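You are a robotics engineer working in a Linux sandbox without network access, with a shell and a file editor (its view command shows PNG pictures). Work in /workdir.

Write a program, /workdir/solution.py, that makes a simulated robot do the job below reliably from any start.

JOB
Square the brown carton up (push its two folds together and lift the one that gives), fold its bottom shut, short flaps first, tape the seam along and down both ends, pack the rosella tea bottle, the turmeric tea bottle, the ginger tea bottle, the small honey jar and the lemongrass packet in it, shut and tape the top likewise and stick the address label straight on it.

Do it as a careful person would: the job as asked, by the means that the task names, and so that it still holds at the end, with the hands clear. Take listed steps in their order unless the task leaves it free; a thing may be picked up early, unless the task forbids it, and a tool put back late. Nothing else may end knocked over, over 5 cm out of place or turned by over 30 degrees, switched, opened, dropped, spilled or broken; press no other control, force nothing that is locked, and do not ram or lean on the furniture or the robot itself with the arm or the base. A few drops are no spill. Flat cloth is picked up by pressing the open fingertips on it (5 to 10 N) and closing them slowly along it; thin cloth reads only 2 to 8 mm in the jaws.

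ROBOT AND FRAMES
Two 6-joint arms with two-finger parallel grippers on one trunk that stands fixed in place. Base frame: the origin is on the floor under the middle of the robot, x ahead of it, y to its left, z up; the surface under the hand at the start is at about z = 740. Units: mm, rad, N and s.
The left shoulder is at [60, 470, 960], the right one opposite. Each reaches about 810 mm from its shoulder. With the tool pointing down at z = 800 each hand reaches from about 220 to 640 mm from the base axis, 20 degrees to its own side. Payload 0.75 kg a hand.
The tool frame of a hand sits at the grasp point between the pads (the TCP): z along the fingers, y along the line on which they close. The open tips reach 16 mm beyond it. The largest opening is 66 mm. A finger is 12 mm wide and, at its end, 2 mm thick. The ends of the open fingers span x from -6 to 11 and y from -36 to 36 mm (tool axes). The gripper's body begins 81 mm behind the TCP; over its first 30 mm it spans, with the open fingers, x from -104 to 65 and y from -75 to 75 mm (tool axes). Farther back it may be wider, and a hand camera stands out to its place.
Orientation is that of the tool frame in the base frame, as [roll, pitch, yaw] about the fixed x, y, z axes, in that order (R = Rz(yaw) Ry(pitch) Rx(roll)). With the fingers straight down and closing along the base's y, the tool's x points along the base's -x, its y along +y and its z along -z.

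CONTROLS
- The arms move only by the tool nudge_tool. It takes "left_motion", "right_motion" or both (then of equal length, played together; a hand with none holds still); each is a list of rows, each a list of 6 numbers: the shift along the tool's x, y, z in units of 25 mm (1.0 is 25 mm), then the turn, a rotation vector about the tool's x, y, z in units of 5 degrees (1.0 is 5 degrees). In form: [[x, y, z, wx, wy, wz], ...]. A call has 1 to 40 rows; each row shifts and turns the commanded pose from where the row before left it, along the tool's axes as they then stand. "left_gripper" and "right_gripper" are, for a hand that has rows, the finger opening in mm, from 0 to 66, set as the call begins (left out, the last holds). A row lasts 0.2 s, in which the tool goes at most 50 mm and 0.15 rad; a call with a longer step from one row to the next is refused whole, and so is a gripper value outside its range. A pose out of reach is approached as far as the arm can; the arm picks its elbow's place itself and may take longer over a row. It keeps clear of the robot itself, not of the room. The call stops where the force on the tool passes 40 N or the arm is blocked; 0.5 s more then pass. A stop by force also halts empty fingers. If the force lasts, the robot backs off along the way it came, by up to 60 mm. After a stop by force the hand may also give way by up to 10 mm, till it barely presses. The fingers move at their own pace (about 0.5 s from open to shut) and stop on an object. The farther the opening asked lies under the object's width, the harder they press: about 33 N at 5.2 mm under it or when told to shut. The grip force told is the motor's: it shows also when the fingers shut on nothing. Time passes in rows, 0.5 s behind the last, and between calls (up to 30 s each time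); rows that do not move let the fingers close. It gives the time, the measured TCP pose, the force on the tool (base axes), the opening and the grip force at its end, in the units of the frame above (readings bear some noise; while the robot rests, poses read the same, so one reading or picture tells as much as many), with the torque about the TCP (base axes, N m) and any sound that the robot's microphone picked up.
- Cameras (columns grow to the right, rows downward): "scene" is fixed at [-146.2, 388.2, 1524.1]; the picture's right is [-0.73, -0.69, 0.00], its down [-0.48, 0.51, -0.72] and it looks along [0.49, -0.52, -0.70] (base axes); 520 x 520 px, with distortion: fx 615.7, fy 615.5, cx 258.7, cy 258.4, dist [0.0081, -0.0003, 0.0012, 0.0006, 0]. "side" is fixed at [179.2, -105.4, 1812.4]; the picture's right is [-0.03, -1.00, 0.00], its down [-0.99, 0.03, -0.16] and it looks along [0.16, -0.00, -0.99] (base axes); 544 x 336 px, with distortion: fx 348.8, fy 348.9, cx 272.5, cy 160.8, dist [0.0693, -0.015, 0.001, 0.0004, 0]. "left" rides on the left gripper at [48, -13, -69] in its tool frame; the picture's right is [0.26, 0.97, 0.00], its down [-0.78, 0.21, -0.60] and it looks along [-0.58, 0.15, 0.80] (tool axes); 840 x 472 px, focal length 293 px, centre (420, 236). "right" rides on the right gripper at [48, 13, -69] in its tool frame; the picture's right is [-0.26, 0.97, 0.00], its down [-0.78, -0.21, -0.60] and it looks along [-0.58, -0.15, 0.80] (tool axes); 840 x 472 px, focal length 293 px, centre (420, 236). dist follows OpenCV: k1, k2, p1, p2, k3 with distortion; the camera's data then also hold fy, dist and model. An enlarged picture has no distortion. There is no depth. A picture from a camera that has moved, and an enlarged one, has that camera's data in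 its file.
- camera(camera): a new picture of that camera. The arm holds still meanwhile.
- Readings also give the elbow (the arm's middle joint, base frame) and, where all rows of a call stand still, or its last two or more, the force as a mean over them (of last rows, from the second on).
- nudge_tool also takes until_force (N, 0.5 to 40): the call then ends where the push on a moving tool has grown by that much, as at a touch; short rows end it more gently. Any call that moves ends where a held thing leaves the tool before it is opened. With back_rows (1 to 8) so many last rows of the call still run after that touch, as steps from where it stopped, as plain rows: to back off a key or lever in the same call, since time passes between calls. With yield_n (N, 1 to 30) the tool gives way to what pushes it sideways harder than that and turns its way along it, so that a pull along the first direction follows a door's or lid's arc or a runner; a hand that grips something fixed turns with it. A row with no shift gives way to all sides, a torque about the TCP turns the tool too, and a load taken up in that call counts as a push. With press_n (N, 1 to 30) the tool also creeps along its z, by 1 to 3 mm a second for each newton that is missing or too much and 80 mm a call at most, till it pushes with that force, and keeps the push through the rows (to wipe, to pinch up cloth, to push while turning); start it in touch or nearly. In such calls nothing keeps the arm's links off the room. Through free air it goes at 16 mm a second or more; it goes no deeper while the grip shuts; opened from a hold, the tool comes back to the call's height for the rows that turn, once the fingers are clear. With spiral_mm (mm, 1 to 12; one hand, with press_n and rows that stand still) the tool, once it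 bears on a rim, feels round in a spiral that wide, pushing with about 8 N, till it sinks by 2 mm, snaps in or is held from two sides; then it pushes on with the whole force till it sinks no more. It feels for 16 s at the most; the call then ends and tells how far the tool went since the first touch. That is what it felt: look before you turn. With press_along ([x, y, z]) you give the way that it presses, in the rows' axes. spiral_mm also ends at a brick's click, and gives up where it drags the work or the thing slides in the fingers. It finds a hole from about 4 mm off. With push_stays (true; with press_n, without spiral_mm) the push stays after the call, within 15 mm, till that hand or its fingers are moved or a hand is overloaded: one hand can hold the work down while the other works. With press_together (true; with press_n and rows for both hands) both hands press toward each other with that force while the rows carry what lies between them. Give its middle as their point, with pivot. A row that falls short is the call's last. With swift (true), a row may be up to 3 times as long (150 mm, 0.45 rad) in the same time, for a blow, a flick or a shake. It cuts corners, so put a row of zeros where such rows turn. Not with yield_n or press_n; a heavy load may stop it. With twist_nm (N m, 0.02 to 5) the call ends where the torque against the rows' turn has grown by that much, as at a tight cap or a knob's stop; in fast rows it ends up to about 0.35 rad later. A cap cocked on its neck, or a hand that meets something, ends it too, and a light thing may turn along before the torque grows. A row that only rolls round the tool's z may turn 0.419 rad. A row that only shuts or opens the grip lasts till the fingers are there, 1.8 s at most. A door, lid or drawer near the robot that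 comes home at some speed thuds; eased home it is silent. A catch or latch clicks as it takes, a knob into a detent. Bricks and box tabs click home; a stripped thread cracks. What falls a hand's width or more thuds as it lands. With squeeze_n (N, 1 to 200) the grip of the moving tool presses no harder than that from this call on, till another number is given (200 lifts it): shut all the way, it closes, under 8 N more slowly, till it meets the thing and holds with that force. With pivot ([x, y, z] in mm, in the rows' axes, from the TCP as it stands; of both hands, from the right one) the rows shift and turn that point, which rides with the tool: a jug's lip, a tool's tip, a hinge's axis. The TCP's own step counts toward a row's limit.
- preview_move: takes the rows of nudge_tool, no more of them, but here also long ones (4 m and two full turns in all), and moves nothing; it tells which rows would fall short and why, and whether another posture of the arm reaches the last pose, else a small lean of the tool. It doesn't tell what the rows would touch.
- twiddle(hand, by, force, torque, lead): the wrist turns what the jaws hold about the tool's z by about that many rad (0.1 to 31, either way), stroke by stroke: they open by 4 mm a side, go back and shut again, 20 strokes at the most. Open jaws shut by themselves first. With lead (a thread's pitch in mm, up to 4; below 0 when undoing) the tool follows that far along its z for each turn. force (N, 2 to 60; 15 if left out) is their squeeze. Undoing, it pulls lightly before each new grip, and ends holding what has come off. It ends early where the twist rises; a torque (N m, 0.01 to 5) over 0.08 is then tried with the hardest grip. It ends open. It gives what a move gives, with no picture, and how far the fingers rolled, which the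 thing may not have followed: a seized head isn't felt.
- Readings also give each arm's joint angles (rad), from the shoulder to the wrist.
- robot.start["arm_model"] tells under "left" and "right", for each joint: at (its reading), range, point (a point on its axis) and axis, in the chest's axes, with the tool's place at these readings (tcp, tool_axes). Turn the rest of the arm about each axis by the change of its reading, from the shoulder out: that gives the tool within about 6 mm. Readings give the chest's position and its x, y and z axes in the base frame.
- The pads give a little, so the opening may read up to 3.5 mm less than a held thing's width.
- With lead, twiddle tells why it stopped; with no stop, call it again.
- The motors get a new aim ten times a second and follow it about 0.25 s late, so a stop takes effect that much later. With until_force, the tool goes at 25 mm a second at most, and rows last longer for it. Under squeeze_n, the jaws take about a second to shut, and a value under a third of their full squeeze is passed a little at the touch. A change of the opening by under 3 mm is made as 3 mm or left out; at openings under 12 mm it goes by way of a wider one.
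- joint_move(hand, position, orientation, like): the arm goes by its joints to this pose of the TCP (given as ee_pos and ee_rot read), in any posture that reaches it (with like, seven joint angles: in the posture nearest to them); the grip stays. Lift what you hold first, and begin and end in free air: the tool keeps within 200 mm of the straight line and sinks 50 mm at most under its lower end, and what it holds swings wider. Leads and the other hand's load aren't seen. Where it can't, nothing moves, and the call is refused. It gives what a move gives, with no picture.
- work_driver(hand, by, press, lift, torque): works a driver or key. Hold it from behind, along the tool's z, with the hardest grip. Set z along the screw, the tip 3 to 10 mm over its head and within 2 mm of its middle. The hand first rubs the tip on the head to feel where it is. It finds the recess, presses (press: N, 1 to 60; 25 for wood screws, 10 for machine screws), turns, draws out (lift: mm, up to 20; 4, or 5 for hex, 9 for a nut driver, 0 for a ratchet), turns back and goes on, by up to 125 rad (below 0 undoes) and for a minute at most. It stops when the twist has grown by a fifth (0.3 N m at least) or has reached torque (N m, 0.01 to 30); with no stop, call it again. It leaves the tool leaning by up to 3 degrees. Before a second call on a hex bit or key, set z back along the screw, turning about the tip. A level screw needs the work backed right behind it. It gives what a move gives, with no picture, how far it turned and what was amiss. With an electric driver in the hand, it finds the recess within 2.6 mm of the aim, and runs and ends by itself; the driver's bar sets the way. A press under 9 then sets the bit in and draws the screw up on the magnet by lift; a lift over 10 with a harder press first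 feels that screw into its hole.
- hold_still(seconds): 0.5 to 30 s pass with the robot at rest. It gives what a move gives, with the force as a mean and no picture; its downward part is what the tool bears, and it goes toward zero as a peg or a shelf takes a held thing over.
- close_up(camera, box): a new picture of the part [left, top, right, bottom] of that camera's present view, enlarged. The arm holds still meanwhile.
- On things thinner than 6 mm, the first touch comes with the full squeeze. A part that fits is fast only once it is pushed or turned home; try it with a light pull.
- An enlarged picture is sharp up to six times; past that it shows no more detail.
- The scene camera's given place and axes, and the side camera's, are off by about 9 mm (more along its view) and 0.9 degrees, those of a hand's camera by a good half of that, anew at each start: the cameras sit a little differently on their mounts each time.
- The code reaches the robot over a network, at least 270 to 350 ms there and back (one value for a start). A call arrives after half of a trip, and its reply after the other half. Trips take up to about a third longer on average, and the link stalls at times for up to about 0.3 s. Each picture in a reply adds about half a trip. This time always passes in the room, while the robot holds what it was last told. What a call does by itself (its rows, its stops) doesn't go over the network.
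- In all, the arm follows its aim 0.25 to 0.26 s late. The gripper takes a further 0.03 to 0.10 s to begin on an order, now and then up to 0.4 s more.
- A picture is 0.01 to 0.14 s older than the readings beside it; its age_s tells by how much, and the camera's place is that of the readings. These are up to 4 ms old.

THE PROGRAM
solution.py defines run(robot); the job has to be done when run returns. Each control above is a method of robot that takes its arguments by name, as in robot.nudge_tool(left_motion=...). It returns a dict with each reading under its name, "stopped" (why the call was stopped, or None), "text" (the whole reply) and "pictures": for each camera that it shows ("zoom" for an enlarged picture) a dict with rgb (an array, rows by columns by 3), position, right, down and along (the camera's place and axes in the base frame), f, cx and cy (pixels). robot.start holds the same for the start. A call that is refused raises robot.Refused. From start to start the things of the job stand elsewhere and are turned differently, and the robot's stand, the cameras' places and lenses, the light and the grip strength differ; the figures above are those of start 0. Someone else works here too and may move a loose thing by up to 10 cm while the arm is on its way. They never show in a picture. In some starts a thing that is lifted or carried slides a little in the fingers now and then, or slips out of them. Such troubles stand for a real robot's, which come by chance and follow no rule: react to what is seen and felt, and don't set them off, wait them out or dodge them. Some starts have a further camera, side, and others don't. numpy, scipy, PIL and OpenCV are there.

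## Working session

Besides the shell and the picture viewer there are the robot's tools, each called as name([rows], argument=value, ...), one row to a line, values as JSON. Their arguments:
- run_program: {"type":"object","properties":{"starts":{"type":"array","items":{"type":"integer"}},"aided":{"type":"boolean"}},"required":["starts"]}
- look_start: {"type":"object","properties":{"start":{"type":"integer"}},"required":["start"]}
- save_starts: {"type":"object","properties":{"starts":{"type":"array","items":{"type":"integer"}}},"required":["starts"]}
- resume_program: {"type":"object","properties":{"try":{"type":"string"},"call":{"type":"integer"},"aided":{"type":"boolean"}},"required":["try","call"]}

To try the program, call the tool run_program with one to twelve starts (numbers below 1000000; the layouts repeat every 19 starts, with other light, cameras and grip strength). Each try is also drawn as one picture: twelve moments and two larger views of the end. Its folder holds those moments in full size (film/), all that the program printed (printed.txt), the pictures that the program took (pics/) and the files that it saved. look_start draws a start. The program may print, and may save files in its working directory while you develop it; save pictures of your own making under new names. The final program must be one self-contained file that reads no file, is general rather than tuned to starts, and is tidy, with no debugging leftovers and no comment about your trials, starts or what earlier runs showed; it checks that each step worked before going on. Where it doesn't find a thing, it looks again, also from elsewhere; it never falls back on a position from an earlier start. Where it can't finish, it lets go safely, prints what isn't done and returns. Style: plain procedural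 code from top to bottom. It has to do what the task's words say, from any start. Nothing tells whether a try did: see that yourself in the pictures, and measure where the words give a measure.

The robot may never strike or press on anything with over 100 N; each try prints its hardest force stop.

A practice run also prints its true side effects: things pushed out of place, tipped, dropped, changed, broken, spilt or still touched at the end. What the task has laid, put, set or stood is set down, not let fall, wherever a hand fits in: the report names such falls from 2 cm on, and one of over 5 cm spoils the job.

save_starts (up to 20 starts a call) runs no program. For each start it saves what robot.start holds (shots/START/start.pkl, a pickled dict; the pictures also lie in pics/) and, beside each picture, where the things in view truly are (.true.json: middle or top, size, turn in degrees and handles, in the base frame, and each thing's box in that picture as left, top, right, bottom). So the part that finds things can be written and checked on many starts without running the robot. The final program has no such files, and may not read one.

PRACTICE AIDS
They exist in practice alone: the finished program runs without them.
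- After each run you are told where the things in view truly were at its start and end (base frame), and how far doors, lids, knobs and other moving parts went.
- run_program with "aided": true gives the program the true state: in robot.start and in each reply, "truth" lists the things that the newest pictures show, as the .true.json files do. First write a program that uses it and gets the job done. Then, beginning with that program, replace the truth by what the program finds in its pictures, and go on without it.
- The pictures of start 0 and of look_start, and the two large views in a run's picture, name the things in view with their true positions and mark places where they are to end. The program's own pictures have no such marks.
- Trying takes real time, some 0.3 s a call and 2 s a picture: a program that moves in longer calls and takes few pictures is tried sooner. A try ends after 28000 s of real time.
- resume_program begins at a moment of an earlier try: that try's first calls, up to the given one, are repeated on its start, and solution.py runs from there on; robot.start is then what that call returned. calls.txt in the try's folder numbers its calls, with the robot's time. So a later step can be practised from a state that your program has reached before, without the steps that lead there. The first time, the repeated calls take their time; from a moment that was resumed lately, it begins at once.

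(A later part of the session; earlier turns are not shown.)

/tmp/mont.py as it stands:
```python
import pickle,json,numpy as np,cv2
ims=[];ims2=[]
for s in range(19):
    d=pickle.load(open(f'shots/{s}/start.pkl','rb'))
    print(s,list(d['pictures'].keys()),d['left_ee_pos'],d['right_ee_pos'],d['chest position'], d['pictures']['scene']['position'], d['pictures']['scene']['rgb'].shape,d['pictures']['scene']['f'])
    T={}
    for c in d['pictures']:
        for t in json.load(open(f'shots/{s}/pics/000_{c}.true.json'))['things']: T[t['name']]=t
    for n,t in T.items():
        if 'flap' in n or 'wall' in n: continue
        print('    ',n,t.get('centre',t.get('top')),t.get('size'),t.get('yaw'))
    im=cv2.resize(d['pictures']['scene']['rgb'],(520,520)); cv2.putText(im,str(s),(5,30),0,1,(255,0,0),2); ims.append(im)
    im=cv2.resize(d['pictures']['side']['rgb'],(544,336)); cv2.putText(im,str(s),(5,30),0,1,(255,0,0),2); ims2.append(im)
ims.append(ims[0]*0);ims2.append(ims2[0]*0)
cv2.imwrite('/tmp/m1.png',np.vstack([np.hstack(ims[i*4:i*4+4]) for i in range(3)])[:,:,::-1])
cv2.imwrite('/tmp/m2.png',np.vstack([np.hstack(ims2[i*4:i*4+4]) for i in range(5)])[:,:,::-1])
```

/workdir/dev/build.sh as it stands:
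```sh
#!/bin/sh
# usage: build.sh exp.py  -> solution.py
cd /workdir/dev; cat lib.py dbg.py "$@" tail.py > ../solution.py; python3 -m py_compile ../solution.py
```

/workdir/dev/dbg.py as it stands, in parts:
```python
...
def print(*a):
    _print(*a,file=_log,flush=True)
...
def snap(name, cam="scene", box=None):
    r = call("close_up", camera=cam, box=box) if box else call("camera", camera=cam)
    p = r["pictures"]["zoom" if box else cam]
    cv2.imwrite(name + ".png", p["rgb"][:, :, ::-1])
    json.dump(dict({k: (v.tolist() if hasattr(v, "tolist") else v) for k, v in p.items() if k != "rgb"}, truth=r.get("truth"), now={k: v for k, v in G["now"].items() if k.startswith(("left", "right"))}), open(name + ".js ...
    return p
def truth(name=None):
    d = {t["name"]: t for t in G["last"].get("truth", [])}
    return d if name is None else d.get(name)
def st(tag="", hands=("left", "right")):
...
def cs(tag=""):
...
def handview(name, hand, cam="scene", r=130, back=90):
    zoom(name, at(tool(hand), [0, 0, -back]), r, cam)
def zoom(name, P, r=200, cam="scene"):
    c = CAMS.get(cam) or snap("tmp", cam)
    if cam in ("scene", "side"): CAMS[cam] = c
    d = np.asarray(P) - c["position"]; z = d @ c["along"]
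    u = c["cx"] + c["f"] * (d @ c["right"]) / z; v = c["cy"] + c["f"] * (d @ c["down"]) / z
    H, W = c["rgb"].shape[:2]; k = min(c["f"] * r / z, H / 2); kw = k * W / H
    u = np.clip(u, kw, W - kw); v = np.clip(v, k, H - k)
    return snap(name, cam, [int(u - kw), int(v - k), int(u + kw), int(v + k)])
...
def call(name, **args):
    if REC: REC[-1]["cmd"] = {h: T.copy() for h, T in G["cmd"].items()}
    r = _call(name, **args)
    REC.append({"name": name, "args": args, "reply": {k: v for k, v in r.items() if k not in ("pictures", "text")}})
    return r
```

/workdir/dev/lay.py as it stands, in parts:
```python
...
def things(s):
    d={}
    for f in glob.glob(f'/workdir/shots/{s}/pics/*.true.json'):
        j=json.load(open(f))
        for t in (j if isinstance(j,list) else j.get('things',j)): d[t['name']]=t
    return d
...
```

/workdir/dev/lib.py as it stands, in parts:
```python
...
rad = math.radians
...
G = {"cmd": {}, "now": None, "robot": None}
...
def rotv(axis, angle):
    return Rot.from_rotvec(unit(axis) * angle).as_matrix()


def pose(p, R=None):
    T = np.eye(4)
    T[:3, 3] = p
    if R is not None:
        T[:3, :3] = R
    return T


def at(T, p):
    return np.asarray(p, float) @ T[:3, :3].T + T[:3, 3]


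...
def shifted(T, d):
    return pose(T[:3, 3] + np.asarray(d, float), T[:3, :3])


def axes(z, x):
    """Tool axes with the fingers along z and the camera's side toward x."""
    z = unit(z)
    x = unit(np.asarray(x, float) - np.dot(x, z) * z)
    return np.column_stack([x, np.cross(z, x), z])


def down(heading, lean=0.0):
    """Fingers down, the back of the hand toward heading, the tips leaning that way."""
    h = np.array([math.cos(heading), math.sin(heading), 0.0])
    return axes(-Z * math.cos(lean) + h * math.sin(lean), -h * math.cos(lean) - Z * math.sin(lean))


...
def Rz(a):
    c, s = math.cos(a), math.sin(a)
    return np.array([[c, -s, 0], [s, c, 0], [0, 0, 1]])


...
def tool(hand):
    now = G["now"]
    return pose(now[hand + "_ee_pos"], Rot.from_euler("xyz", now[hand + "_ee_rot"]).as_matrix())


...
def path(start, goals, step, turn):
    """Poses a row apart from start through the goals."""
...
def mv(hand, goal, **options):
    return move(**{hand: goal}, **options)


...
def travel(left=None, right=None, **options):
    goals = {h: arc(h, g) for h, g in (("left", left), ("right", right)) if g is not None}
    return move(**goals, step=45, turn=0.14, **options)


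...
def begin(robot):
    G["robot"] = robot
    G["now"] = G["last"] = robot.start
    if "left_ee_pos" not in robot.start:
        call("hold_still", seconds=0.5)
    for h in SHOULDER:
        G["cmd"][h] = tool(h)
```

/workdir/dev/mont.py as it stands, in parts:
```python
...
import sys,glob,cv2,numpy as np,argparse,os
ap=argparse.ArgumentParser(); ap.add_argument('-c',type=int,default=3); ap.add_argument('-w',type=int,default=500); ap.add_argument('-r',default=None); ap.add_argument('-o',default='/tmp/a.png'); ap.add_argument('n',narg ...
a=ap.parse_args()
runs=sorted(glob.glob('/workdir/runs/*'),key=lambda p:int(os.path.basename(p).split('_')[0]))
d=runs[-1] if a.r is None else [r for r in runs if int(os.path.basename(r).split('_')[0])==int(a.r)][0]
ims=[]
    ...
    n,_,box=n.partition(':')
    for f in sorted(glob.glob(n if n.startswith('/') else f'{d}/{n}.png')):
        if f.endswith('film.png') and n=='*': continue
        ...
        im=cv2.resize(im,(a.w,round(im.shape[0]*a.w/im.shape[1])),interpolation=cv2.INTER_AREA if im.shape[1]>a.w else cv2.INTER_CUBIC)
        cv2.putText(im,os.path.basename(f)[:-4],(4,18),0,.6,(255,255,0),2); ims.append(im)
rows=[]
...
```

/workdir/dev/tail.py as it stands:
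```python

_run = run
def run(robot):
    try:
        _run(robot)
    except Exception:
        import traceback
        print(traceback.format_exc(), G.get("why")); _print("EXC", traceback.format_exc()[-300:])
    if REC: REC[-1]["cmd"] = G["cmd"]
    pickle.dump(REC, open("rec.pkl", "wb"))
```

View /tmp/a.png

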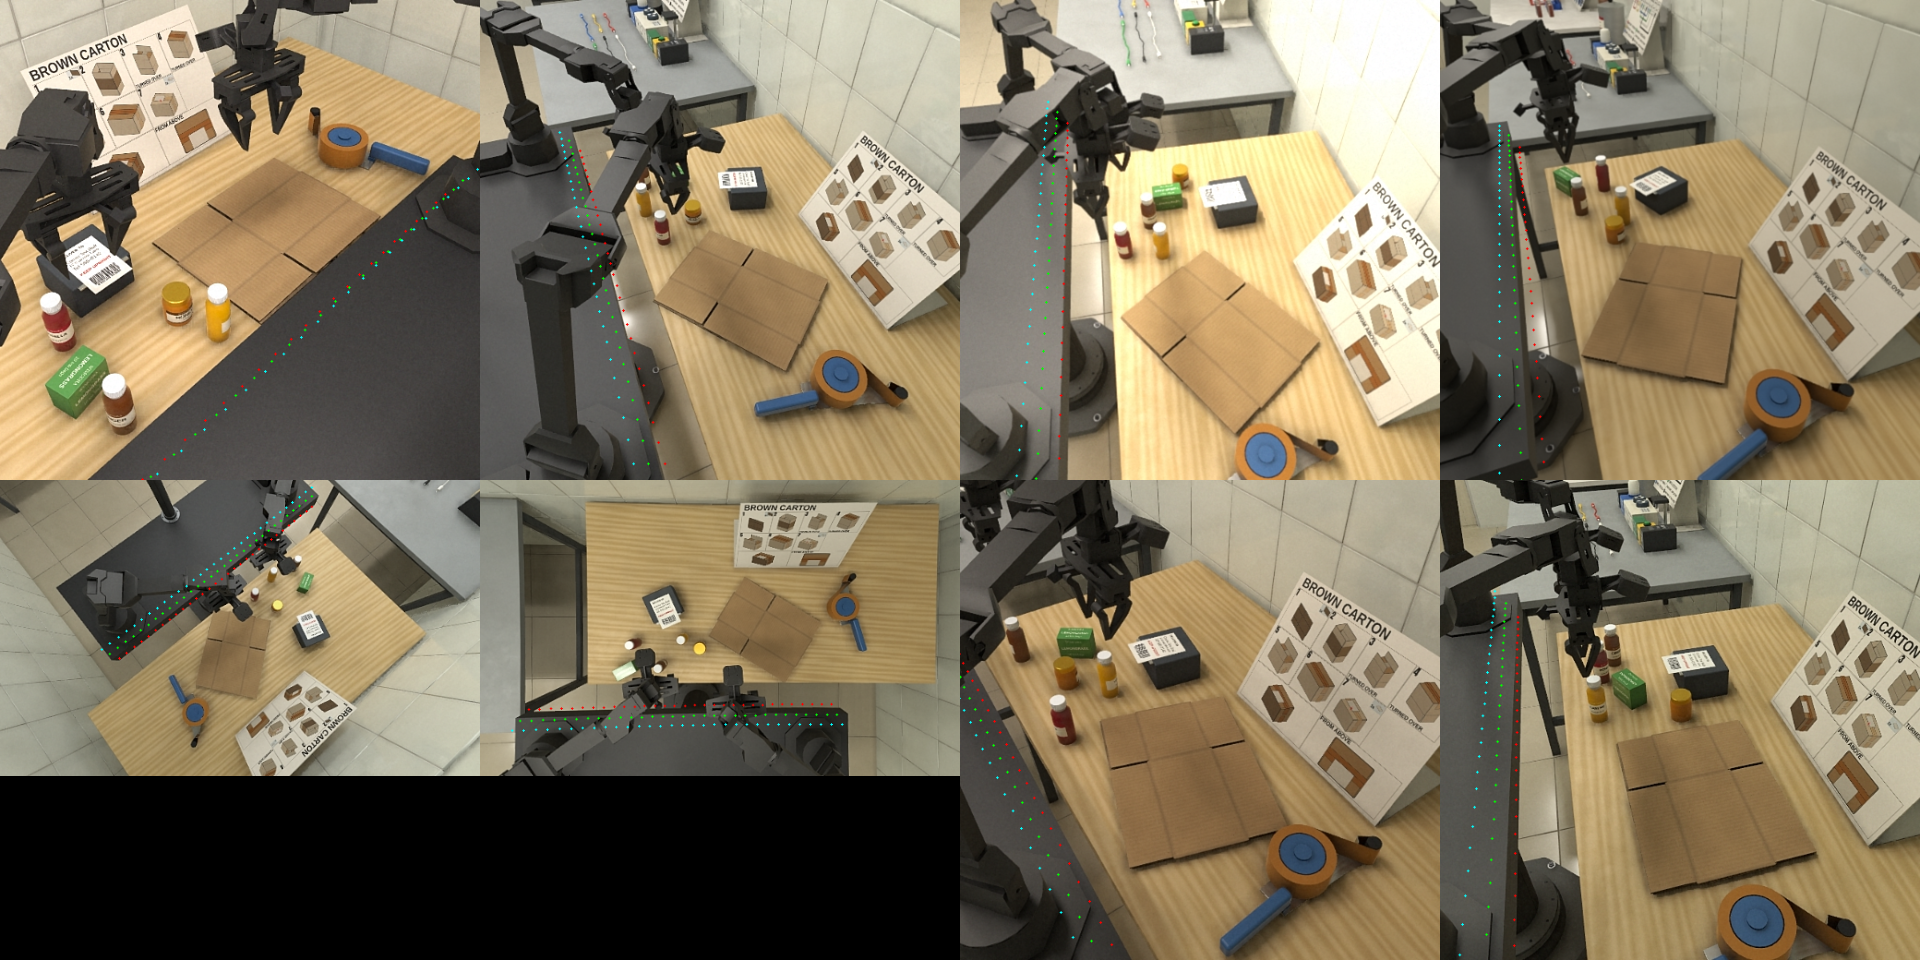

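```bash
cd /workdir/dev
cat > e3.py <<'E'
def lw():
    return truth('brown carton left wall')['now']
def tip(p,z,R): return pose(np.r_[p[:2],z]-16*R[:,2],R)
def CF():
    c=truth('brown carton'); return pose(c['centre'],Rz(rad(c['yaw'])))
def settle(hand,goal,n=3,tol=1.0,mask=(1,1,1)):
    for i in range(n):
        e=(goal[:3,3]-tool(hand)[:3,3])*mask
        if np.linalg.norm(e)<tol: break
        mv(hand,shifted(G['cmd'][hand],e),step=10)
def carton_test():
    R=down(0)
    travel(left=pose([330,150,950],R),right=tip(at(CF(),[100,0,0]),800,R),grip=66)
    mv('right',shifted(G['cmd']['right'],[0,0,-62]),step=10); st('press',['right'])
    mv('right',shifted(G['cmd']['right'],[50,62,0]),step=10); st('drag',['right']); cs()
    mv('right',shifted(G['cmd']['right'],[0,0,70]))
    RR=down(rad(90),rad(25))
    C=CF()
    travel(right=tip(at(C,[285,0,0]),800,RR),grip=50)
    slot=at(C,[40,-125,0])
    RL=down(0)
    travel(left=tip(slot,800,RL),grip=0)
    for k,dy in enumerate((0,4,-4,8,-8)):
        g=tip(slot+[0,dy,0],762,RL)
        mv('left',g,step=10); settle('left',g,mask=(1,1,0))
        if k==0: snap('l0','left')
        mv('left',shifted(G['cmd']['left'],[0,0,-30]),step=5); st(f'dy {dy}',['left'])
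        snap(f'p{k}','left',[320,150,520,262])
        if tool('left')[2,3]<763: break
        mv('left',shifted(G['cmd']['left'],[0,0,35]),step=10)
    cs('pinned')
    mv('right',tip(at(C,[275,0,0]),738,RR),step=8); st('rdown',['right'])
    mv('right',shifted(G['cmd']['right'],[0,30,0]),step=8); st('rin'); cs()
    for i in range(7):
        mv('right',shifted(G['cmd']['right'],[0,2,8]),step=8); st('lift'); cs()
        if i in (3,6): zoom(f'z{i}',at(C,[75,0,30]),220)
    mv('right',shifted(G['cmd']['right'],[0,-70,0]),step=8); st('off'); cs()
    call('hold_still',seconds=2); cs()
    zoom('z9',at(C,[75,0,30]),220)
def gun_test():
    R=down(0)
    travel(left=pose([330,200,950],R),right=pose([400,-520,950],R),grip=66)
    snap('g0','right')
    g=truth('tape gun'); print(g)
    T=pose(g['centre'],Rz(rad(g['yaw'])))
    R=down(rad(g['yaw']+180))
    p=at(T,[-45,-17,0]); p[2]=767
    travel(right=pose(p+[0,0,70],R)); settle('right',pose(p+[0,0,70],R))
    snap('g1','right')
    mv('right',pose(p,R),step=10); settle('right',pose(p,R)); st('at',['right'])
    mv('right',G['cmd']['right'],grip=0,rest=4); st('shut',['right'])
    snap('g2','right')
    mv('right',shifted(G['cmd']['right'],[0,0,120]),step=10,rest=3); st('up',['right']); print(truth('tape gun'))
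    snap('g3','right'); handview('g4','right',r=220,back=0)
    mv('right',shifted(G['cmd']['right'],[0,0,130]),step=20)
    H=axes([1,1,0],[0,0,-1])
    travel(right=pose([430,-300,1020],H)); st('level',['right']); print(truth('tape gun'))
    snap('g5','right'); handview('g6','right',r=260,back=0); print(truth('tape gun'))
def run(robot):
    t0=time.time()
    begin(robot)
    c=truth('brown carton')['centre']
    if abs(c[1]+75)<2: carton_test()
    else: gun_test()
    print('real',time.time()-t0, time.time())
E
./build.sh e3.py; python3 -c "
from lay import *
print([n for n in things(17)]); print(things(17)['tape gun'] if 'tape gun' in things(17) else 0)"
```

```text
['brown carton', 'rosella tea bottle', 'brown carton inside', 'turmeric tea bottle', 'ginger tea bottle', 'small honey jar', 'lemongrass packet', 'address label', 'brown carton back top flap', 'label feeder', 'brown carton back wall', 'blue tape gun', 'brown carton front top flap', 'brown carton back bottom flap', 'brown carton left top flap', 'brown carton left wall']
0
```

```bash
cd /workdir/dev; python3 - <<'E'
s=open('dbg.py').read()
s=s.replace("return d if name is None else d.get(name)","return d if name is None else d.get(name) or next((t for n, t in d.items() if n.endswith(name)), None)")
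open('dbg.py','w').write(s)
E
./build.sh e3.py
```

```text
(no output)
```

run_program(starts=[14,6], aided=true)

```text
start 14: the program ran to its end; ended at 60 s after 38 calls; force stops 1, the hardest at 40 N; side effects: order carton left bottom is still touched; order carton back bottom is still touched; picture: runs/014_start14/film.png
truly, at the start (base frame, mm): brown carton middle [363.0, -75.0, 742.0], turned -90.0 degrees; rosella tea bottle middle [421.0, 278.0, 795.0], turned 113.0 degrees; brown carton inside top [303.0, -75.0, 818.0], turned -90.0 degrees; turmeric tea bottle middle [247.0, 180.0, 795.0], turned -92.0 degrees; ginger tea bottle middle [251.0, 255.0, 795.0], turned -106.0 degrees; small honey jar middle [316.0, 140.0, 772.0], turned 88.0 degrees; lemongrass packet middle [334.0, 259.0, 770.0], turned 87.0 degrees; address label middle [478.0, 175.0, 815.0], turned -90.0 degrees; brown carton left wall middle [363.0, -40.0, 748.0], turned to 2.0 degrees (shut 90.0, open 0.0); brown carton left bottom flap middle [263.0, -40.0, 748.0], turned to 0.0 degrees (shut 90.0, open 0.0); brown carton front bottom flap middle [259.0, -75.0, 742.0], turned to 0.0 degrees (shut 90.0, open 0.0); brown carton left top flap middle [463.0, -40.0, 748.0], turned to 0.0 degrees (shut 90.0, open 0.0); brown carton front top flap middle [467.0, -75.0, 742.0], turned to 0.0 degrees (shut 90.0, open 0.0); brown carton back wall middle [363.0, -225.0, 751.0], turned to 178.0 degrees (shut 90.0, open 0.0); brown carton back bottom flap middle [259.0, -225.0, 751.0], turned to 0.0 degrees (shut 90.0, open 0.0); brown carton back top flap middle [467.0, -225.0, 751.0], turned to 0.0 degrees (shut 90.0, open 0.0)
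truly, at the end (base frame, mm): brown carton middle [416.0, -23.0, 742.0], turned -90.0 degrees; rosella tea bottle middle [421.0, 278.0, 795.0], turned 113.0 degrees; brown carton inside top [356.0, -23.0, 819.0], turned -90.0 degrees; turmeric tea bottle middle [247.0, 180.0, 795.0], turned -92.0 degrees; ginger tea bottle middle [251.0, 255.0, 795.0], turned -106.0 degrees; small honey jar middle [316.0, 140.0, 772.0], turned 88.0 degrees; lemongrass packet middle [334.0, 259.0, 770.0], turned 87.0 degrees; address label middle [478.0, 175.0, 815.0], turned -90.0 degrees; brown carton front bottom flap middle [312.0, -22.0, 742.0], turned to -0.0 degrees (shut 90.0, open 0.0); brown carton left bottom flap middle [316.0, 13.0, 748.0], turned to 0.4 degrees (shut 90.0, open 0.0); brown carton back bottom flap middle [311.0, -172.0, 751.0], turned to 0.4 degrees (shut 90.0, open 0.0); blue tape gun middle [372.0, -471.0, 769.0], turned 10.0 degrees; brown carton left wall middle [416.0, 12.0, 748.0], turned to 2.0 degrees (shut 90.0, open 0.0); brown carton right bottom flap middle [314.0, -207.0, 744.0], turned to -0.1 degrees (shut 90.0, open 0.0); brown carton right wall middle [414.0, -208.0, 744.0], turned to 2.0 degrees (shut 90.0, open 0.0); brown carton back wall middle [415.0, -173.0, 751.0], turned to 178.0 degrees (shut 90.0, open 0.0)
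truly, parts that move: brown carton left wall turns from 90 (shut) to 0 (open) degrees: 2 at the start, 2 to 2 on the way, 2 at the end; brown carton left bottom flap turns from 90 (shut) to 0 (open) degrees: 0 at the start, 0 to 0.5 on the way, 0.4 at the end; brown carton front bottom flap turns from 90 (shut) to 0 (open) degrees: 0 at the start, 0 to 0 on the way, -0 at the end; brown carton left top flap turns from 90 (shut) to 0 (open) degrees: 0 at the start, 0 to 0 on the way, 0 at the end; brown carton front top flap turns from 90 (shut) to 0 (open) degrees: 0 at the start, 0 to 0 on the way, 0 at the end; brown carton back wall turns from 90 (shut) to 0 (open) degrees: 178 at the start, 178 to 178 on the way, 178 at the end; brown carton back bottom flap turns from 90 (shut) to 0 (open) degrees: 0 at the start, 0 to 0.4 on the way, 0.4 at the end; brown carton back top flap turns from 90 (shut) to 0 (open) degrees: 0 at the start, 0 to 0 on the way, 0 at the end

start 6: the program ran to its end; ended at 41 s after 21 calls; force stops 0; side effects: order gun is still touched; picture: runs/014_start6/film.png
truly, at the start (base frame, mm): brown carton middle [363.0, -175.0, 742.0], turned -90.0 degrees; rosella tea bottle middle [500.0, -28.0, 795.0], turned 103.0 degrees; brown carton inside top [303.0, -175.0, 818.0], turned -90.0 degrees; turmeric tea bottle middle [288.0, 209.0, 795.0], turned 49.0 degrees; ginger tea bottle middle [360.0, 232.0, 795.0], turned -72.0 degrees; small honey jar middle [352.0, -26.0, 772.0], turned -101.0 degrees; lemongrass packet middle [356.0, 114.0, 770.0], turned 95.0 degrees; address label middle [478.0, 75.0, 815.0], turned -90.0 degrees; brown carton left wall middle [363.0, -140.0, 748.0], turned to 2.0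 degrees (shut 90.0, open 0.0); brown carton left bottom flap middle [263.0, -140.0, 748.0], turned to 0.0 degrees (shut 90.0, open 0.0); brown carton front bottom flap middle [259.0, -175.0, 742.0], turned to 0.0 degrees (shut 90.0, open 0.0); brown carton left top flap middle [463.0, -140.0, 748.0], turned to 0.0 degrees (shut 90.0, open 0.0); brown carton front top flap middle [467.0, -175.0, 742.0], turned to 0.0 degrees (shut 90.0, open 0.0); brown carton back wall middle [363.0, -325.0, 751.0], turned to 178.0 degrees (shut 90.0, open 0.0); brown carton back bottom flap middle [259.0, -325.0, 751.0], turned to 0.0 degrees (shut 90.0, open 0.0); brown carton right wall middle [363.0, -360.0, 744.0], turned to 2.0 degrees (shut 90.0, open 0.0)
truly, at the end (base frame, mm): brown carton middle [363.0, -175.0, 742.0], turned -90.0 degrees; rosella tea bottle middle [500.0, -28.0, 795.0], turned 103.0 degrees; brown carton inside top [303.0, -175.0, 818.0], turned -90.0 degrees; turmeric tea bottle middle [288.0, 209.0, 795.0], turned 49.0 degrees; ginger tea bottle middle [360.0, 232.0, 795.0], turned -72.0 degrees; small honey jar middle [352.0, -26.0, 772.0], turned -101.0 degrees; lemongrass packet middle [356.0, 114.0, 770.0], turned 95.0 degrees; address label middle [478.0, 75.0, 815.0], turned -90.0 degrees; blue tape gun middle [466.0, -300.0, 973.0], turned 44.0 degrees; brown carton back top flap middle [467.0, -325.0, 751.0], turned to 0.0 degrees (shut 90.0, open 0.0); label feeder middle [504.0, 75.0, 777.0], turned -90.0 degrees; brown carton back wall middle [363.0, -325.0, 751.0], turned to 178.0 degrees (shut 90.0, open 0.0); brown carton right top flap middle [463.0, -360.0, 744.0], turned to -0.0 degrees (shut 90.0, open 0.0); brown carton right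 wall middle [363.0, -360.0, 744.0], turned to 2.0 degrees (shut 90.0, open 0.0); brown carton front top flap middle [467.0, -175.0, 742.0], turned to 0.0 degrees (shut 90.0, open 0.0); brown carton back bottom flap middle [259.0, -325.0, 751.0], turned to 0.0 degrees (shut 90.0, open 0.0)
truly, parts that move: brown carton left wall turns from 90 (shut) to 0 (open) degrees: 2 at the start, 2 to 2 on the way, 2 at the end; brown carton left bottom flap turns from 90 (shut) to 0 (open) degrees: 0 at the start, 0 to 0 on the way, 0 at the end; brown carton front bottom flap turns from 90 (shut) to 0 (open) degrees: 0 at the start, 0 to 0 on the way, 0 at the end; brown carton left top flap turns from 90 (shut) to 0 (open) degrees: 0 at the start, 0 to 0 on the way, 0 at the end; brown carton front top flap turns from 90 (shut) to 0 (open) degrees: 0 at the start, 0 to 0 on the way, 0 at the end; brown carton back wall turns from 90 (shut) to 0 (open) degrees: 178 at the start, 178 to 178 on the way, 178 at the end; brown carton back bottom flap turns from 90 (shut) to 0 (open) degrees: 0 at the start, 0 to 0 on the way, 0 at the end; brown carton right wall turns from 90 (shut) to 0 (open) degrees: 2 at the start, 2 to 2 on the way, 2 at the end
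```

```bash
cd /workdir/dev; cat > log <<'E'
#!/bin/sh
# log [run|-] [start]
r=$1; [ -z "$r" -o "$r" = - ] && r=$(ls /workdir/runs | sort -n | tail -1 | cut -d_ -f1)
for d in /workdir/runs/$(printf %03d $(expr $r + 0))_start${2:-*}; do echo "## $d"; cat $d/log.txt | sed 's/  */ /g; s/\[ /[/g; s/ \]/]/g'; done
E
python3 - <<'E'
s=open('mont.py').read()
s=s.replace("d=runs[-1] if a.r is None else [r for r in runs if int(os.path.basename(r).split('_')[0])==int(a.r)][0]",
"num=lambda r:int(os.path.basename(r).split('_')[0])\nn0=num(runs[-1]) if a.r is None else int(a.r)\nds=[r for r in runs if num(r)==n0 and (a.s is None or r.endswith('start'+a.s))]; d=ds")
s=s.replace("ap.add_argument('-o'","ap.add_argument('-s',default=None); ap.add_argument('-o'")
s=s.replace("sorted(glob.glob(n if n.startswith('/') else f'{d}/{n}.png'))","sorted(glob.glob(n) if n.startswith('/') else sum((glob.glob(f'{d}/{n}.png') for d in ds),[]))")
s=s.replace("os.path.basename(f)[:-4]","(f.split('start')[-1].split('/')[0]+' ' if len(ds)>1 else '')+os.path.basename(f)[:-4]")
open('mont.py','w').write(s)
E
./log; ./mont.py -c 4 -w 480 l0 'p?' z6 'g[1-6]'
```

```text
## /workdir/runs/014_start14
press t=5.0 | r p=[365.1 -170.4 769.3] e=[2.1 4.6 15.3] w=[0.7 -0.5 0.] F=[-6.1 -6.9 25.6] g=66.0
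drag t=7.4 | r p=[417.5 -113.1 769.3] e=[4.5 -0.1 15.3] w=[0.7 -0.6 -0.6] F=[-8.6 -9.9 21.1] g=66.0
 C=[416.0, -17.0, 745.0] yaw=-90.0 tilt=2 bb=0 bt=0 bw=178 fb=0 ft=0 lb=0 lt=0 lw=2
dy 0 t=23.3 | l p=[288.7 -57.9 764.6] e=[1.5 -3.4 16.6] w=[-0.3 -0.4 -0.2] F=[-6.7 15.3 18.8] g=0.0
dy 4 t=29.8 | l p=[291.4 -59.4 764.9] e=[1.9 -4.3 16.9] w=[-0.5 -0.4 0.] F=[-5.3 13.6 18.6] g=0.0
dy -4 t=38.2 | l p=[288.6 -63. 759.3] e=[2.9 -1.8 11.3] w=[-0.1 -0.2 -0.1] F=[-4. 10.5 12.] g=0.0
pinned C=[416.0, -23.0, 742.0] yaw=-90.0 tilt=0 bb=0 bt=0 bw=178 fb=-0 ft=0 lb=0 lw=2
rdown t=41.2 | r p=[407.7 -298.2 759.2] e=[-1.5 2.5 6.7] w=[1. 0.1 0.] F=[-10.4 -7.1 17.4] g=50.0
rin t=43.1 | l p=[288.6 -63.1 759.1] e=[0. 0. 0.] w=[0. 0. 0.] F=[0.8 -0.5 4.2] g=0.0 | r p=[414.9 -293.9 759.7] e=[0. 0. 0.] w=[0. 0. 0.] F=[1.7 2.7 -1.3] g=50.0 STOP stopped in row 4 (right hand): the force on the tool passed its limit at 40 N (the readings are from after the stop); the commanded pose is now the me
 C=[416.0, -23.0, 742.0] yaw=-90.0 tilt=0 bb=0 bt=0 bw=178 fb=-0 ft=0 lb=0 lw=2
lift t=44.3 | l p=[288.6 -63.2 759.1] e=[0. -0.1 0.] w=[0. 0. -0.1] F=[1. -0.6 3.5] g=0.0 | r p=[412.9 -295.3 761.7] e=[-2. -3.4 -6.] w=[-0.1 0.7 -0.2] F=[4.4 1.1 -6.3] g=47.0
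 C=[416.0, -23.0, 742.0] yaw=-90.0 tilt=0 bb=0 bt=0 bw=178 fb=-0 ft=0 lb=0 lw=2
lift t=45.6 | l p=[288.6 -63.2 759.1] e=[0. -0.1 0.] w=[0. 0. -0.1] F=[0.4 -1.9 2.9] g=0.0 | r p=[412.6 -293.1 770.2] e=[-2.3 -3.2 -5.5] w=[-0.1 0.7 -0.3] F=[5.4 0.2 -5.4] g=47.0
 C=[416.0, -23.0, 742.0] yaw=-90.0 tilt=0 bb=0 bt=0 bw=178 fb=-0 ft=0 lb=0 lw=2
lift t=46.9 | l p=[288.6 -63.2 759.1] e=[0. -0.1 0.] w=[0. 0. -0.1] F=[0.2 -1.8 2.7] g=0.0 | r p=[411.3 -291.7 776.7] e=[-3.6 -3.8 -7.] w=[-0.2 1. -0.2] F=[1.2 0.4 -5.4] g=47.0
 C=[416.0, -23.0, 742.0] yaw=-90.0 tilt=0 bb=0 bt=0 bw=178 fb=-0 ft=0 lb=0 lw=2
lift t=48.2 | l p=[288.6 -63.2 759.1] e=[0. -0.1 0.] w=[0. 0. -0.1] F=[-0.1 -2.2 3.] g=0.0 | r p=[411. -291.7 782.8] e=[-3.9 -5.8 -8.9] w=[-0.3 1.2 -0.1] F=[0.4 0.2 -5.9] g=47.0
 C=[416.0, -23.0, 742.0] yaw=-90.0 tilt=0 bb=0 bt=0 bw=178 fb=-0 ft=0 lb=0 lw=2
lift t=50.5 | l p=[288.6 -63.2 759.1] e=[0. -0.1 0.] w=[0. 0. -0.1] F=[1.2 -2.7 2.3] g=0.0 | r p=[411.2 -289.2 792.3] e=[-3.7 -5.3 -7.4] w=[-0.2 1. -0.2] F=[1.7 0.7 -6.1] g=47.0
 C=[416.0, -23.0, 742.0] yaw=-90.0 tilt=0 bb=0 bt=0 bw=178 fb=-0 ft=0 lb=0 lw=2
lift t=51.9 | l p=[288.6 -63.2 759.1] e=[0. -0.1 0.] w=[0. 0. -0.1] F=[1. -1.7 1.8] g=0.0 | r p=[410.4 -287.1 800.] e=[-4.5 -5.2 -7.7] w=[-0.3 1.2 -0.2] F=[-0.1 -0.6 -5.6] g=47.0
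 C=[416.0, -23.0, 742.0] yaw=-90.0 tilt=0 bb=0 bt=0 bw=178 fb=-0 ft=0 lb=0 lw=2
lift t=53.1 | l p=[288.6 -63.2 759.1] e=[0. -0.1 0.] w=[0. 0. -0.1] F=[0.3 -2. 2.6] g=0.0 | r p=[411.3 -285.5 807.7] e=[-3.6 -5.6 -8.] w=[-0.3 1.2 -0.2] F=[0.1 0.8 -5.1] g=47.0
 C=[416.0, -23.0, 742.0] yaw=-90.0 tilt=0 bb=0 bt=0 bw=178 fb=-0 ft=0 lb=0 lw=2
off t=56.4 | l p=[288.6 -63.2 759.1] e=[0. -0.1 0.] w=[0. 0. -0.1] F=[0.5 -2.2 2.2] g=0.0 | r p=[413.4 -351.2 811.6] e=[-1.5 -1.3 -4.1] w=[0.2 0.7 -0.2] F=[6.5 1.6 -5.6] g=47.0
 C=[416.0, -23.0, 742.0] yaw=-90.0 tilt=0 bb=0 bt=0 bw=178 fb=-0 ft=0 lb=0 lw=2
 C=[416.0, -23.0, 742.0] yaw=-90.0 tilt=0 bb=0 bt=0 bw=178 fb=-0 ft=0 lb=0 lw=2
real 119.86786723136902 1798940612.3571177
## /workdir/runs/014_start6
{'name': 'blue tape gun', 'centre': [372.0, -571.0, 769.0], 'size': [307.0, 125.0, 58.0], 'yaw': 10.0, 'tilt': 0, 'foot_top_z': [740.0, 798.0], 'handles': [[283.0, -604.0, 769.0]]}
at t=17.4 | r p=[330.4 -595.9 766.1] e=[2.8 5.4 -1.6] w=[0.8 -0.5 0.1] F=[1.2 0.1 1.2] g=66.0
shut t=19.6 | r p=[329.3 -595.2 766.1] e=[1.7 6.1 -1.6] w=[1. -0.2 0.5] F=[0.4 -0.1 2.7] g=22.2
up t=23.9 | r p=[322.4 -593.9 877.8] e=[-5.2 7.4 -9.9] w=[1.7 1.3 0.2] F=[1.7 0.9 -8.3] g=21.8
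{'name': 'blue tape gun', 'centre': [368.0, -571.0, 853.0], 'size': [307.0, 125.0, 58.0], 'yaw': 10.0, 'tilt': 37, 'foot_top_z': [735.0, 970.0], 'handles': [[297.0, -602.0, 908.0]]}
level t=39.6 | r p=[429.4 -300.6 1020.2] e=[-0.6 -0.6 0.2] w=[0.6 1. 0.1] F=[-0.3 -1.7 -1.5] g=21.8
{'name': 'blue tape gun', 'centre': [466.0, -300.0, 973.0], 'size': [307.0, 125.0, 58.0], 'yaw': 44.0, 'tilt': 136, 'foot_top_z': [845.0, 1102.0], 'handles': [[406.0, -334.0, 1038.0]]}
{'name': 'blue tape gun', 'centre': [466.0, -300.0, 973.0], 'size': [307.0, 125.0, 58.0], 'yaw': 44.0, 'tilt': 137, 'foot_top_z': [845.0, 1102.0], 'handles': [[406.0, -334.0, 1038.0]]}
real 87.00487875938416 1798940578.8135188
['/workdir/runs/014_start6', '/workdir/runs/014_start14'] 11
```

View /tmp/a.png

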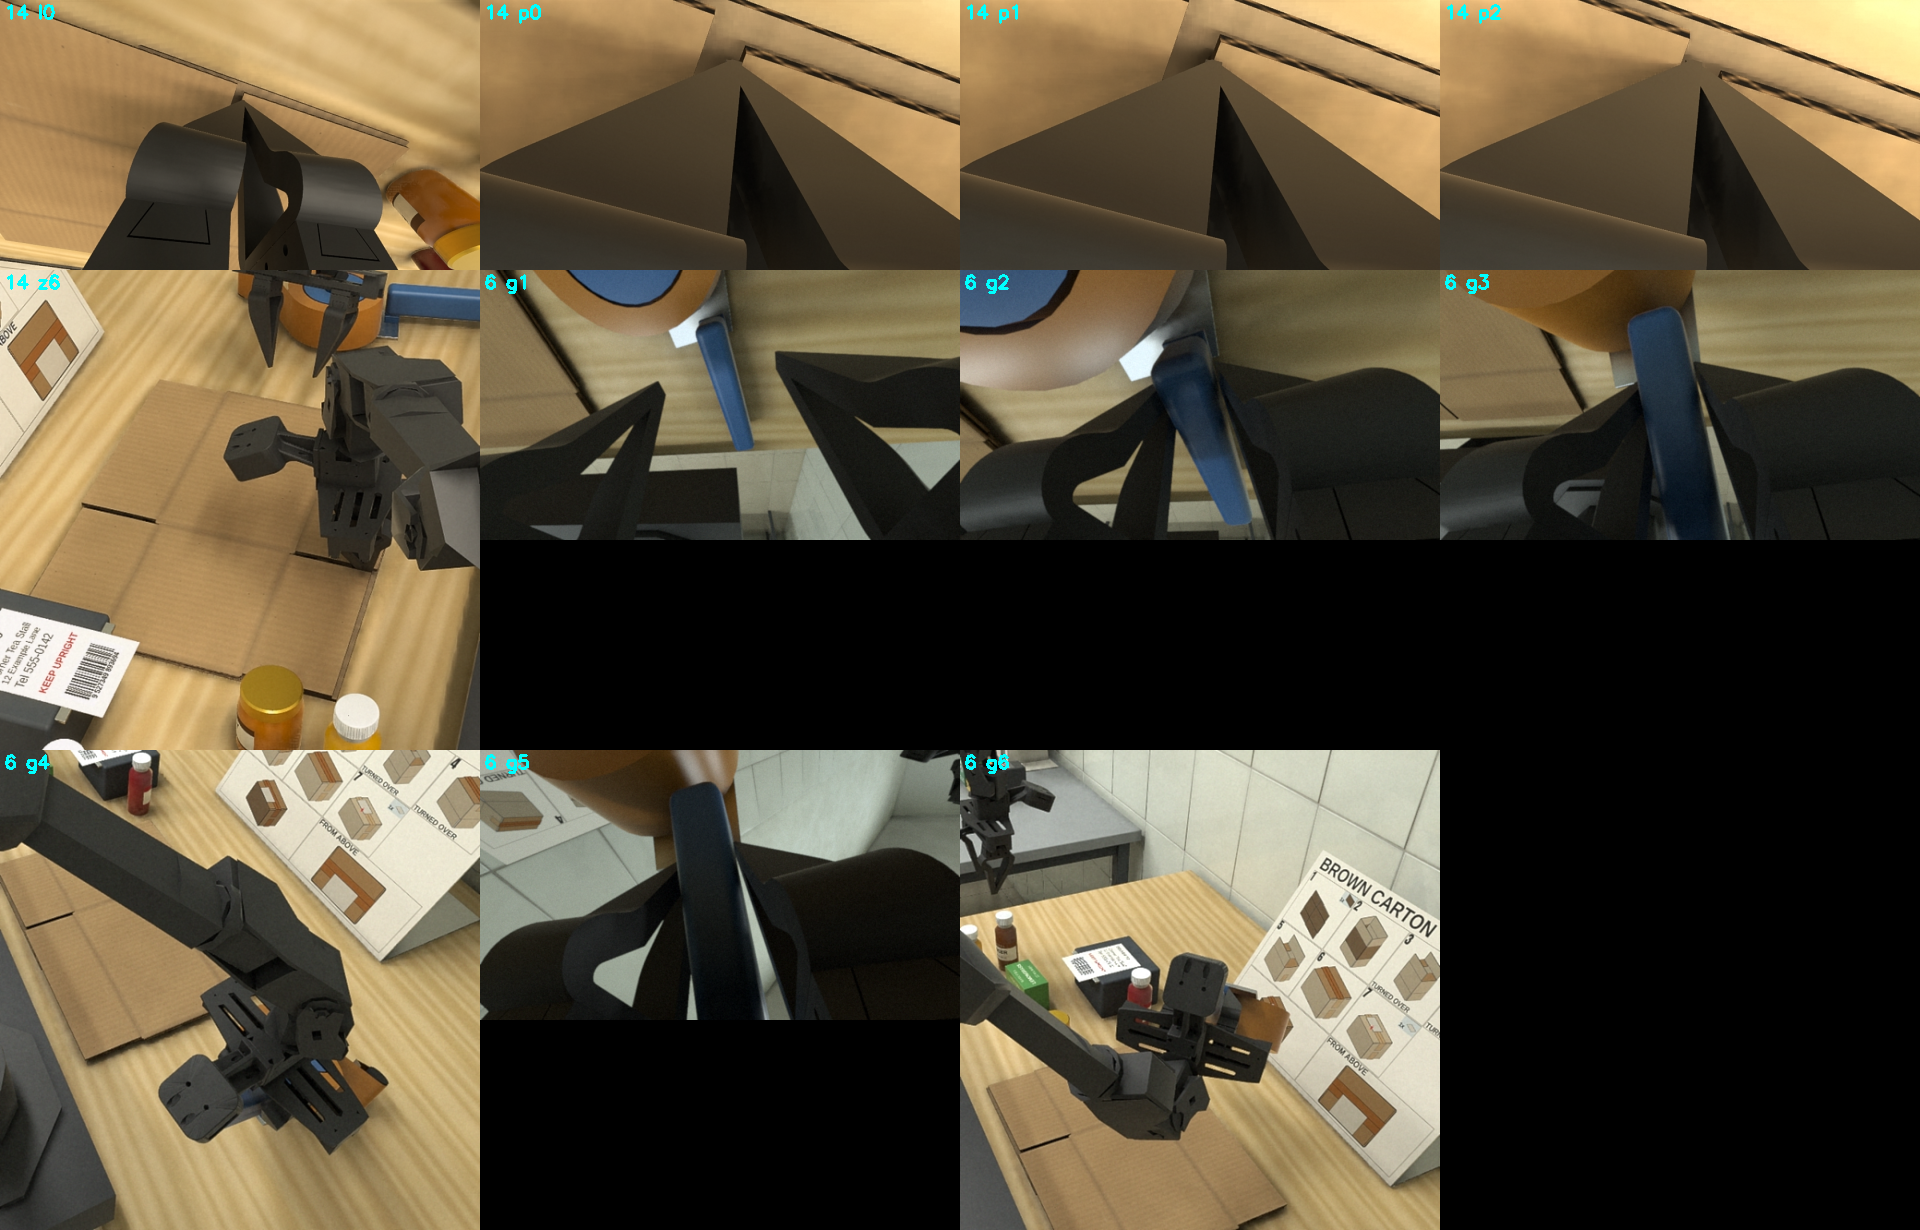

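```bash
cd /workdir/dev
python3 - <<'E'
s=open('e3.py').read()
head=s[:s.index('def carton_test')]
open('common.py','w').write(head)
E
cat > e4.py <<'E'
def carton_test():
    R=down(0)
    travel(left=pose([330,150,950],R),right=tip(at(CF(),[50,0,0]),800,R),grip=66)
    mv('right',shifted(G['cmd']['right'],[0,0,-58]),step=10)
    mv('right',shifted(G['cmd']['right'],[50,62,0]),step=10); cs()
    mv('right',shifted(G['cmd']['right'],[0,0,70]))
    RR=down(rad(90),rad(12))
    C=CF()
    travel(right=tip(at(C,[280,0,0]),790,RR),grip=50)
    mv('right',shifted(G['cmd']['right'],[0,0,-70]),step=5,until_force=5); z0=tool('right')[2,3]; st('touch',['right'])
    mv('right',shifted(G['cmd']['right'],[0,0,9]),step=5); st('hov',['right'])
    slot=at(C,[40,-130,0])
    RL=down(0)
    travel(left=tip(slot,800,RL),grip=0)
    for k,dy in enumerate((-4,0,-8,4)):
        g=tip(slot+[0,dy,0],762,RL)
        mv('left',g,step=10); settle('left',g,mask=(1,1,0))
        mv('left',shifted(G['cmd']['left'],[0,0,-30]),step=5); st(f'dy {dy}',['left'])
        if tool('left')[2,3]<762: break
        mv('left',shifted(G['cmd']['left'],[0,0,35]),step=10)
    cs('pinned')
    for i in range(4):
        e=z0+3-tool('right')[2,3]
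        mv('right',shifted(G['cmd']['right'],[0,12,e]),step=6); st('rin',['right'])
    cs()
    for i in range(7):
        mv('right',shifted(G['cmd']['right'],[0,2,9]),step=8); st('lift'); cs()
        if i in (3,6): zoom(f'z{i}',at(C,[75,0,30]),220)
    mv('right',shifted(G['cmd']['right'],[0,-70,0]),step=8); st('off'); cs()
    call('hold_still',seconds=2); cs()
    zoom('z9',at(C,[75,0,30]),220)
def gs(tag):
    st(tag,['right']); g=truth('tape gun')
    if g: print('   gun',g['centre'],g['yaw'],g['tilt'],g['handles'])
    for n,t in truth().items():
        if 'tape' in n and 'gun' not in n: print('   ',t)
def gun_test():
    R=down(0)
    travel(left=pose([330,200,950],R),right=pose([400,-520,950],R),grip=66)
    snap('g0','right')
    g=truth('tape gun')
    T=pose(g['centre'],Rz(rad(g['yaw'])))
    R=down(rad(g['yaw']))
    p=at(T,[-105,-17,0])
    travel(right=pose(p+[0,0,70],R)); settle('right',pose(p+[0,0,70],R))
    mv('right',pose(p,R),step=10); settle('right',pose(p,R))
    mv('right',G['cmd']['right'],grip=0,rest=4); gs('shut')
    nose=at(T,[153,-17,-29]); ax=T[:3,1]
    mv('right',[pose(nose+rotv(ax,rad(a))@(p-nose),R) for a in range(10,91,10)],step=15); gs('stood')
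    snap('g1','right'); handview('g2','right',r=220,back=-130)
    mv('right',shifted(G['cmd']['right'],[0,0,60]),step=15); gs('up')
    R=down(0)
    z=G['cmd']['right'][2,3]
    mv('right',pose([363,-200,z],R),step=20,rest=2); gs('over')
    W=pose([300,-20,900],down(rad(-80),rad(55))); travel(left=W)
    snap('g3','left'); snap('g4','right')
    mv('right',shifted(G['cmd']['right'],[0,0,-70]),step=5,until_force=6); gs('touch')
    mv('right',shifted(G['cmd']['right'],[0,0,-5]),step=5); gs('press')
    for i in range(4):
        mv('right',shifted(G['cmd']['right'],[0,-35,0]),step=7); gs('roll'); cs()
        if i in (1,3): zoom(f'h{i}',[363,-280,800],150); snap(f'i{i}','left'); 
    snap('g5','right')
    mv('right',shifted(G['cmd']['right'],[0,-30,50]),step=7); gs('lift'); cs()
    zoom(f'h5',[363,-280,800],150); snap(f'i5','left'); gs('')
def run(robot):
    begin(robot)
    c=truth('brown carton')['centre']
    if abs(c[1]+75)<2: carton_test()
    else: gun_test()
E
./build.sh common.py e4.py
```

```text
(no output)
```

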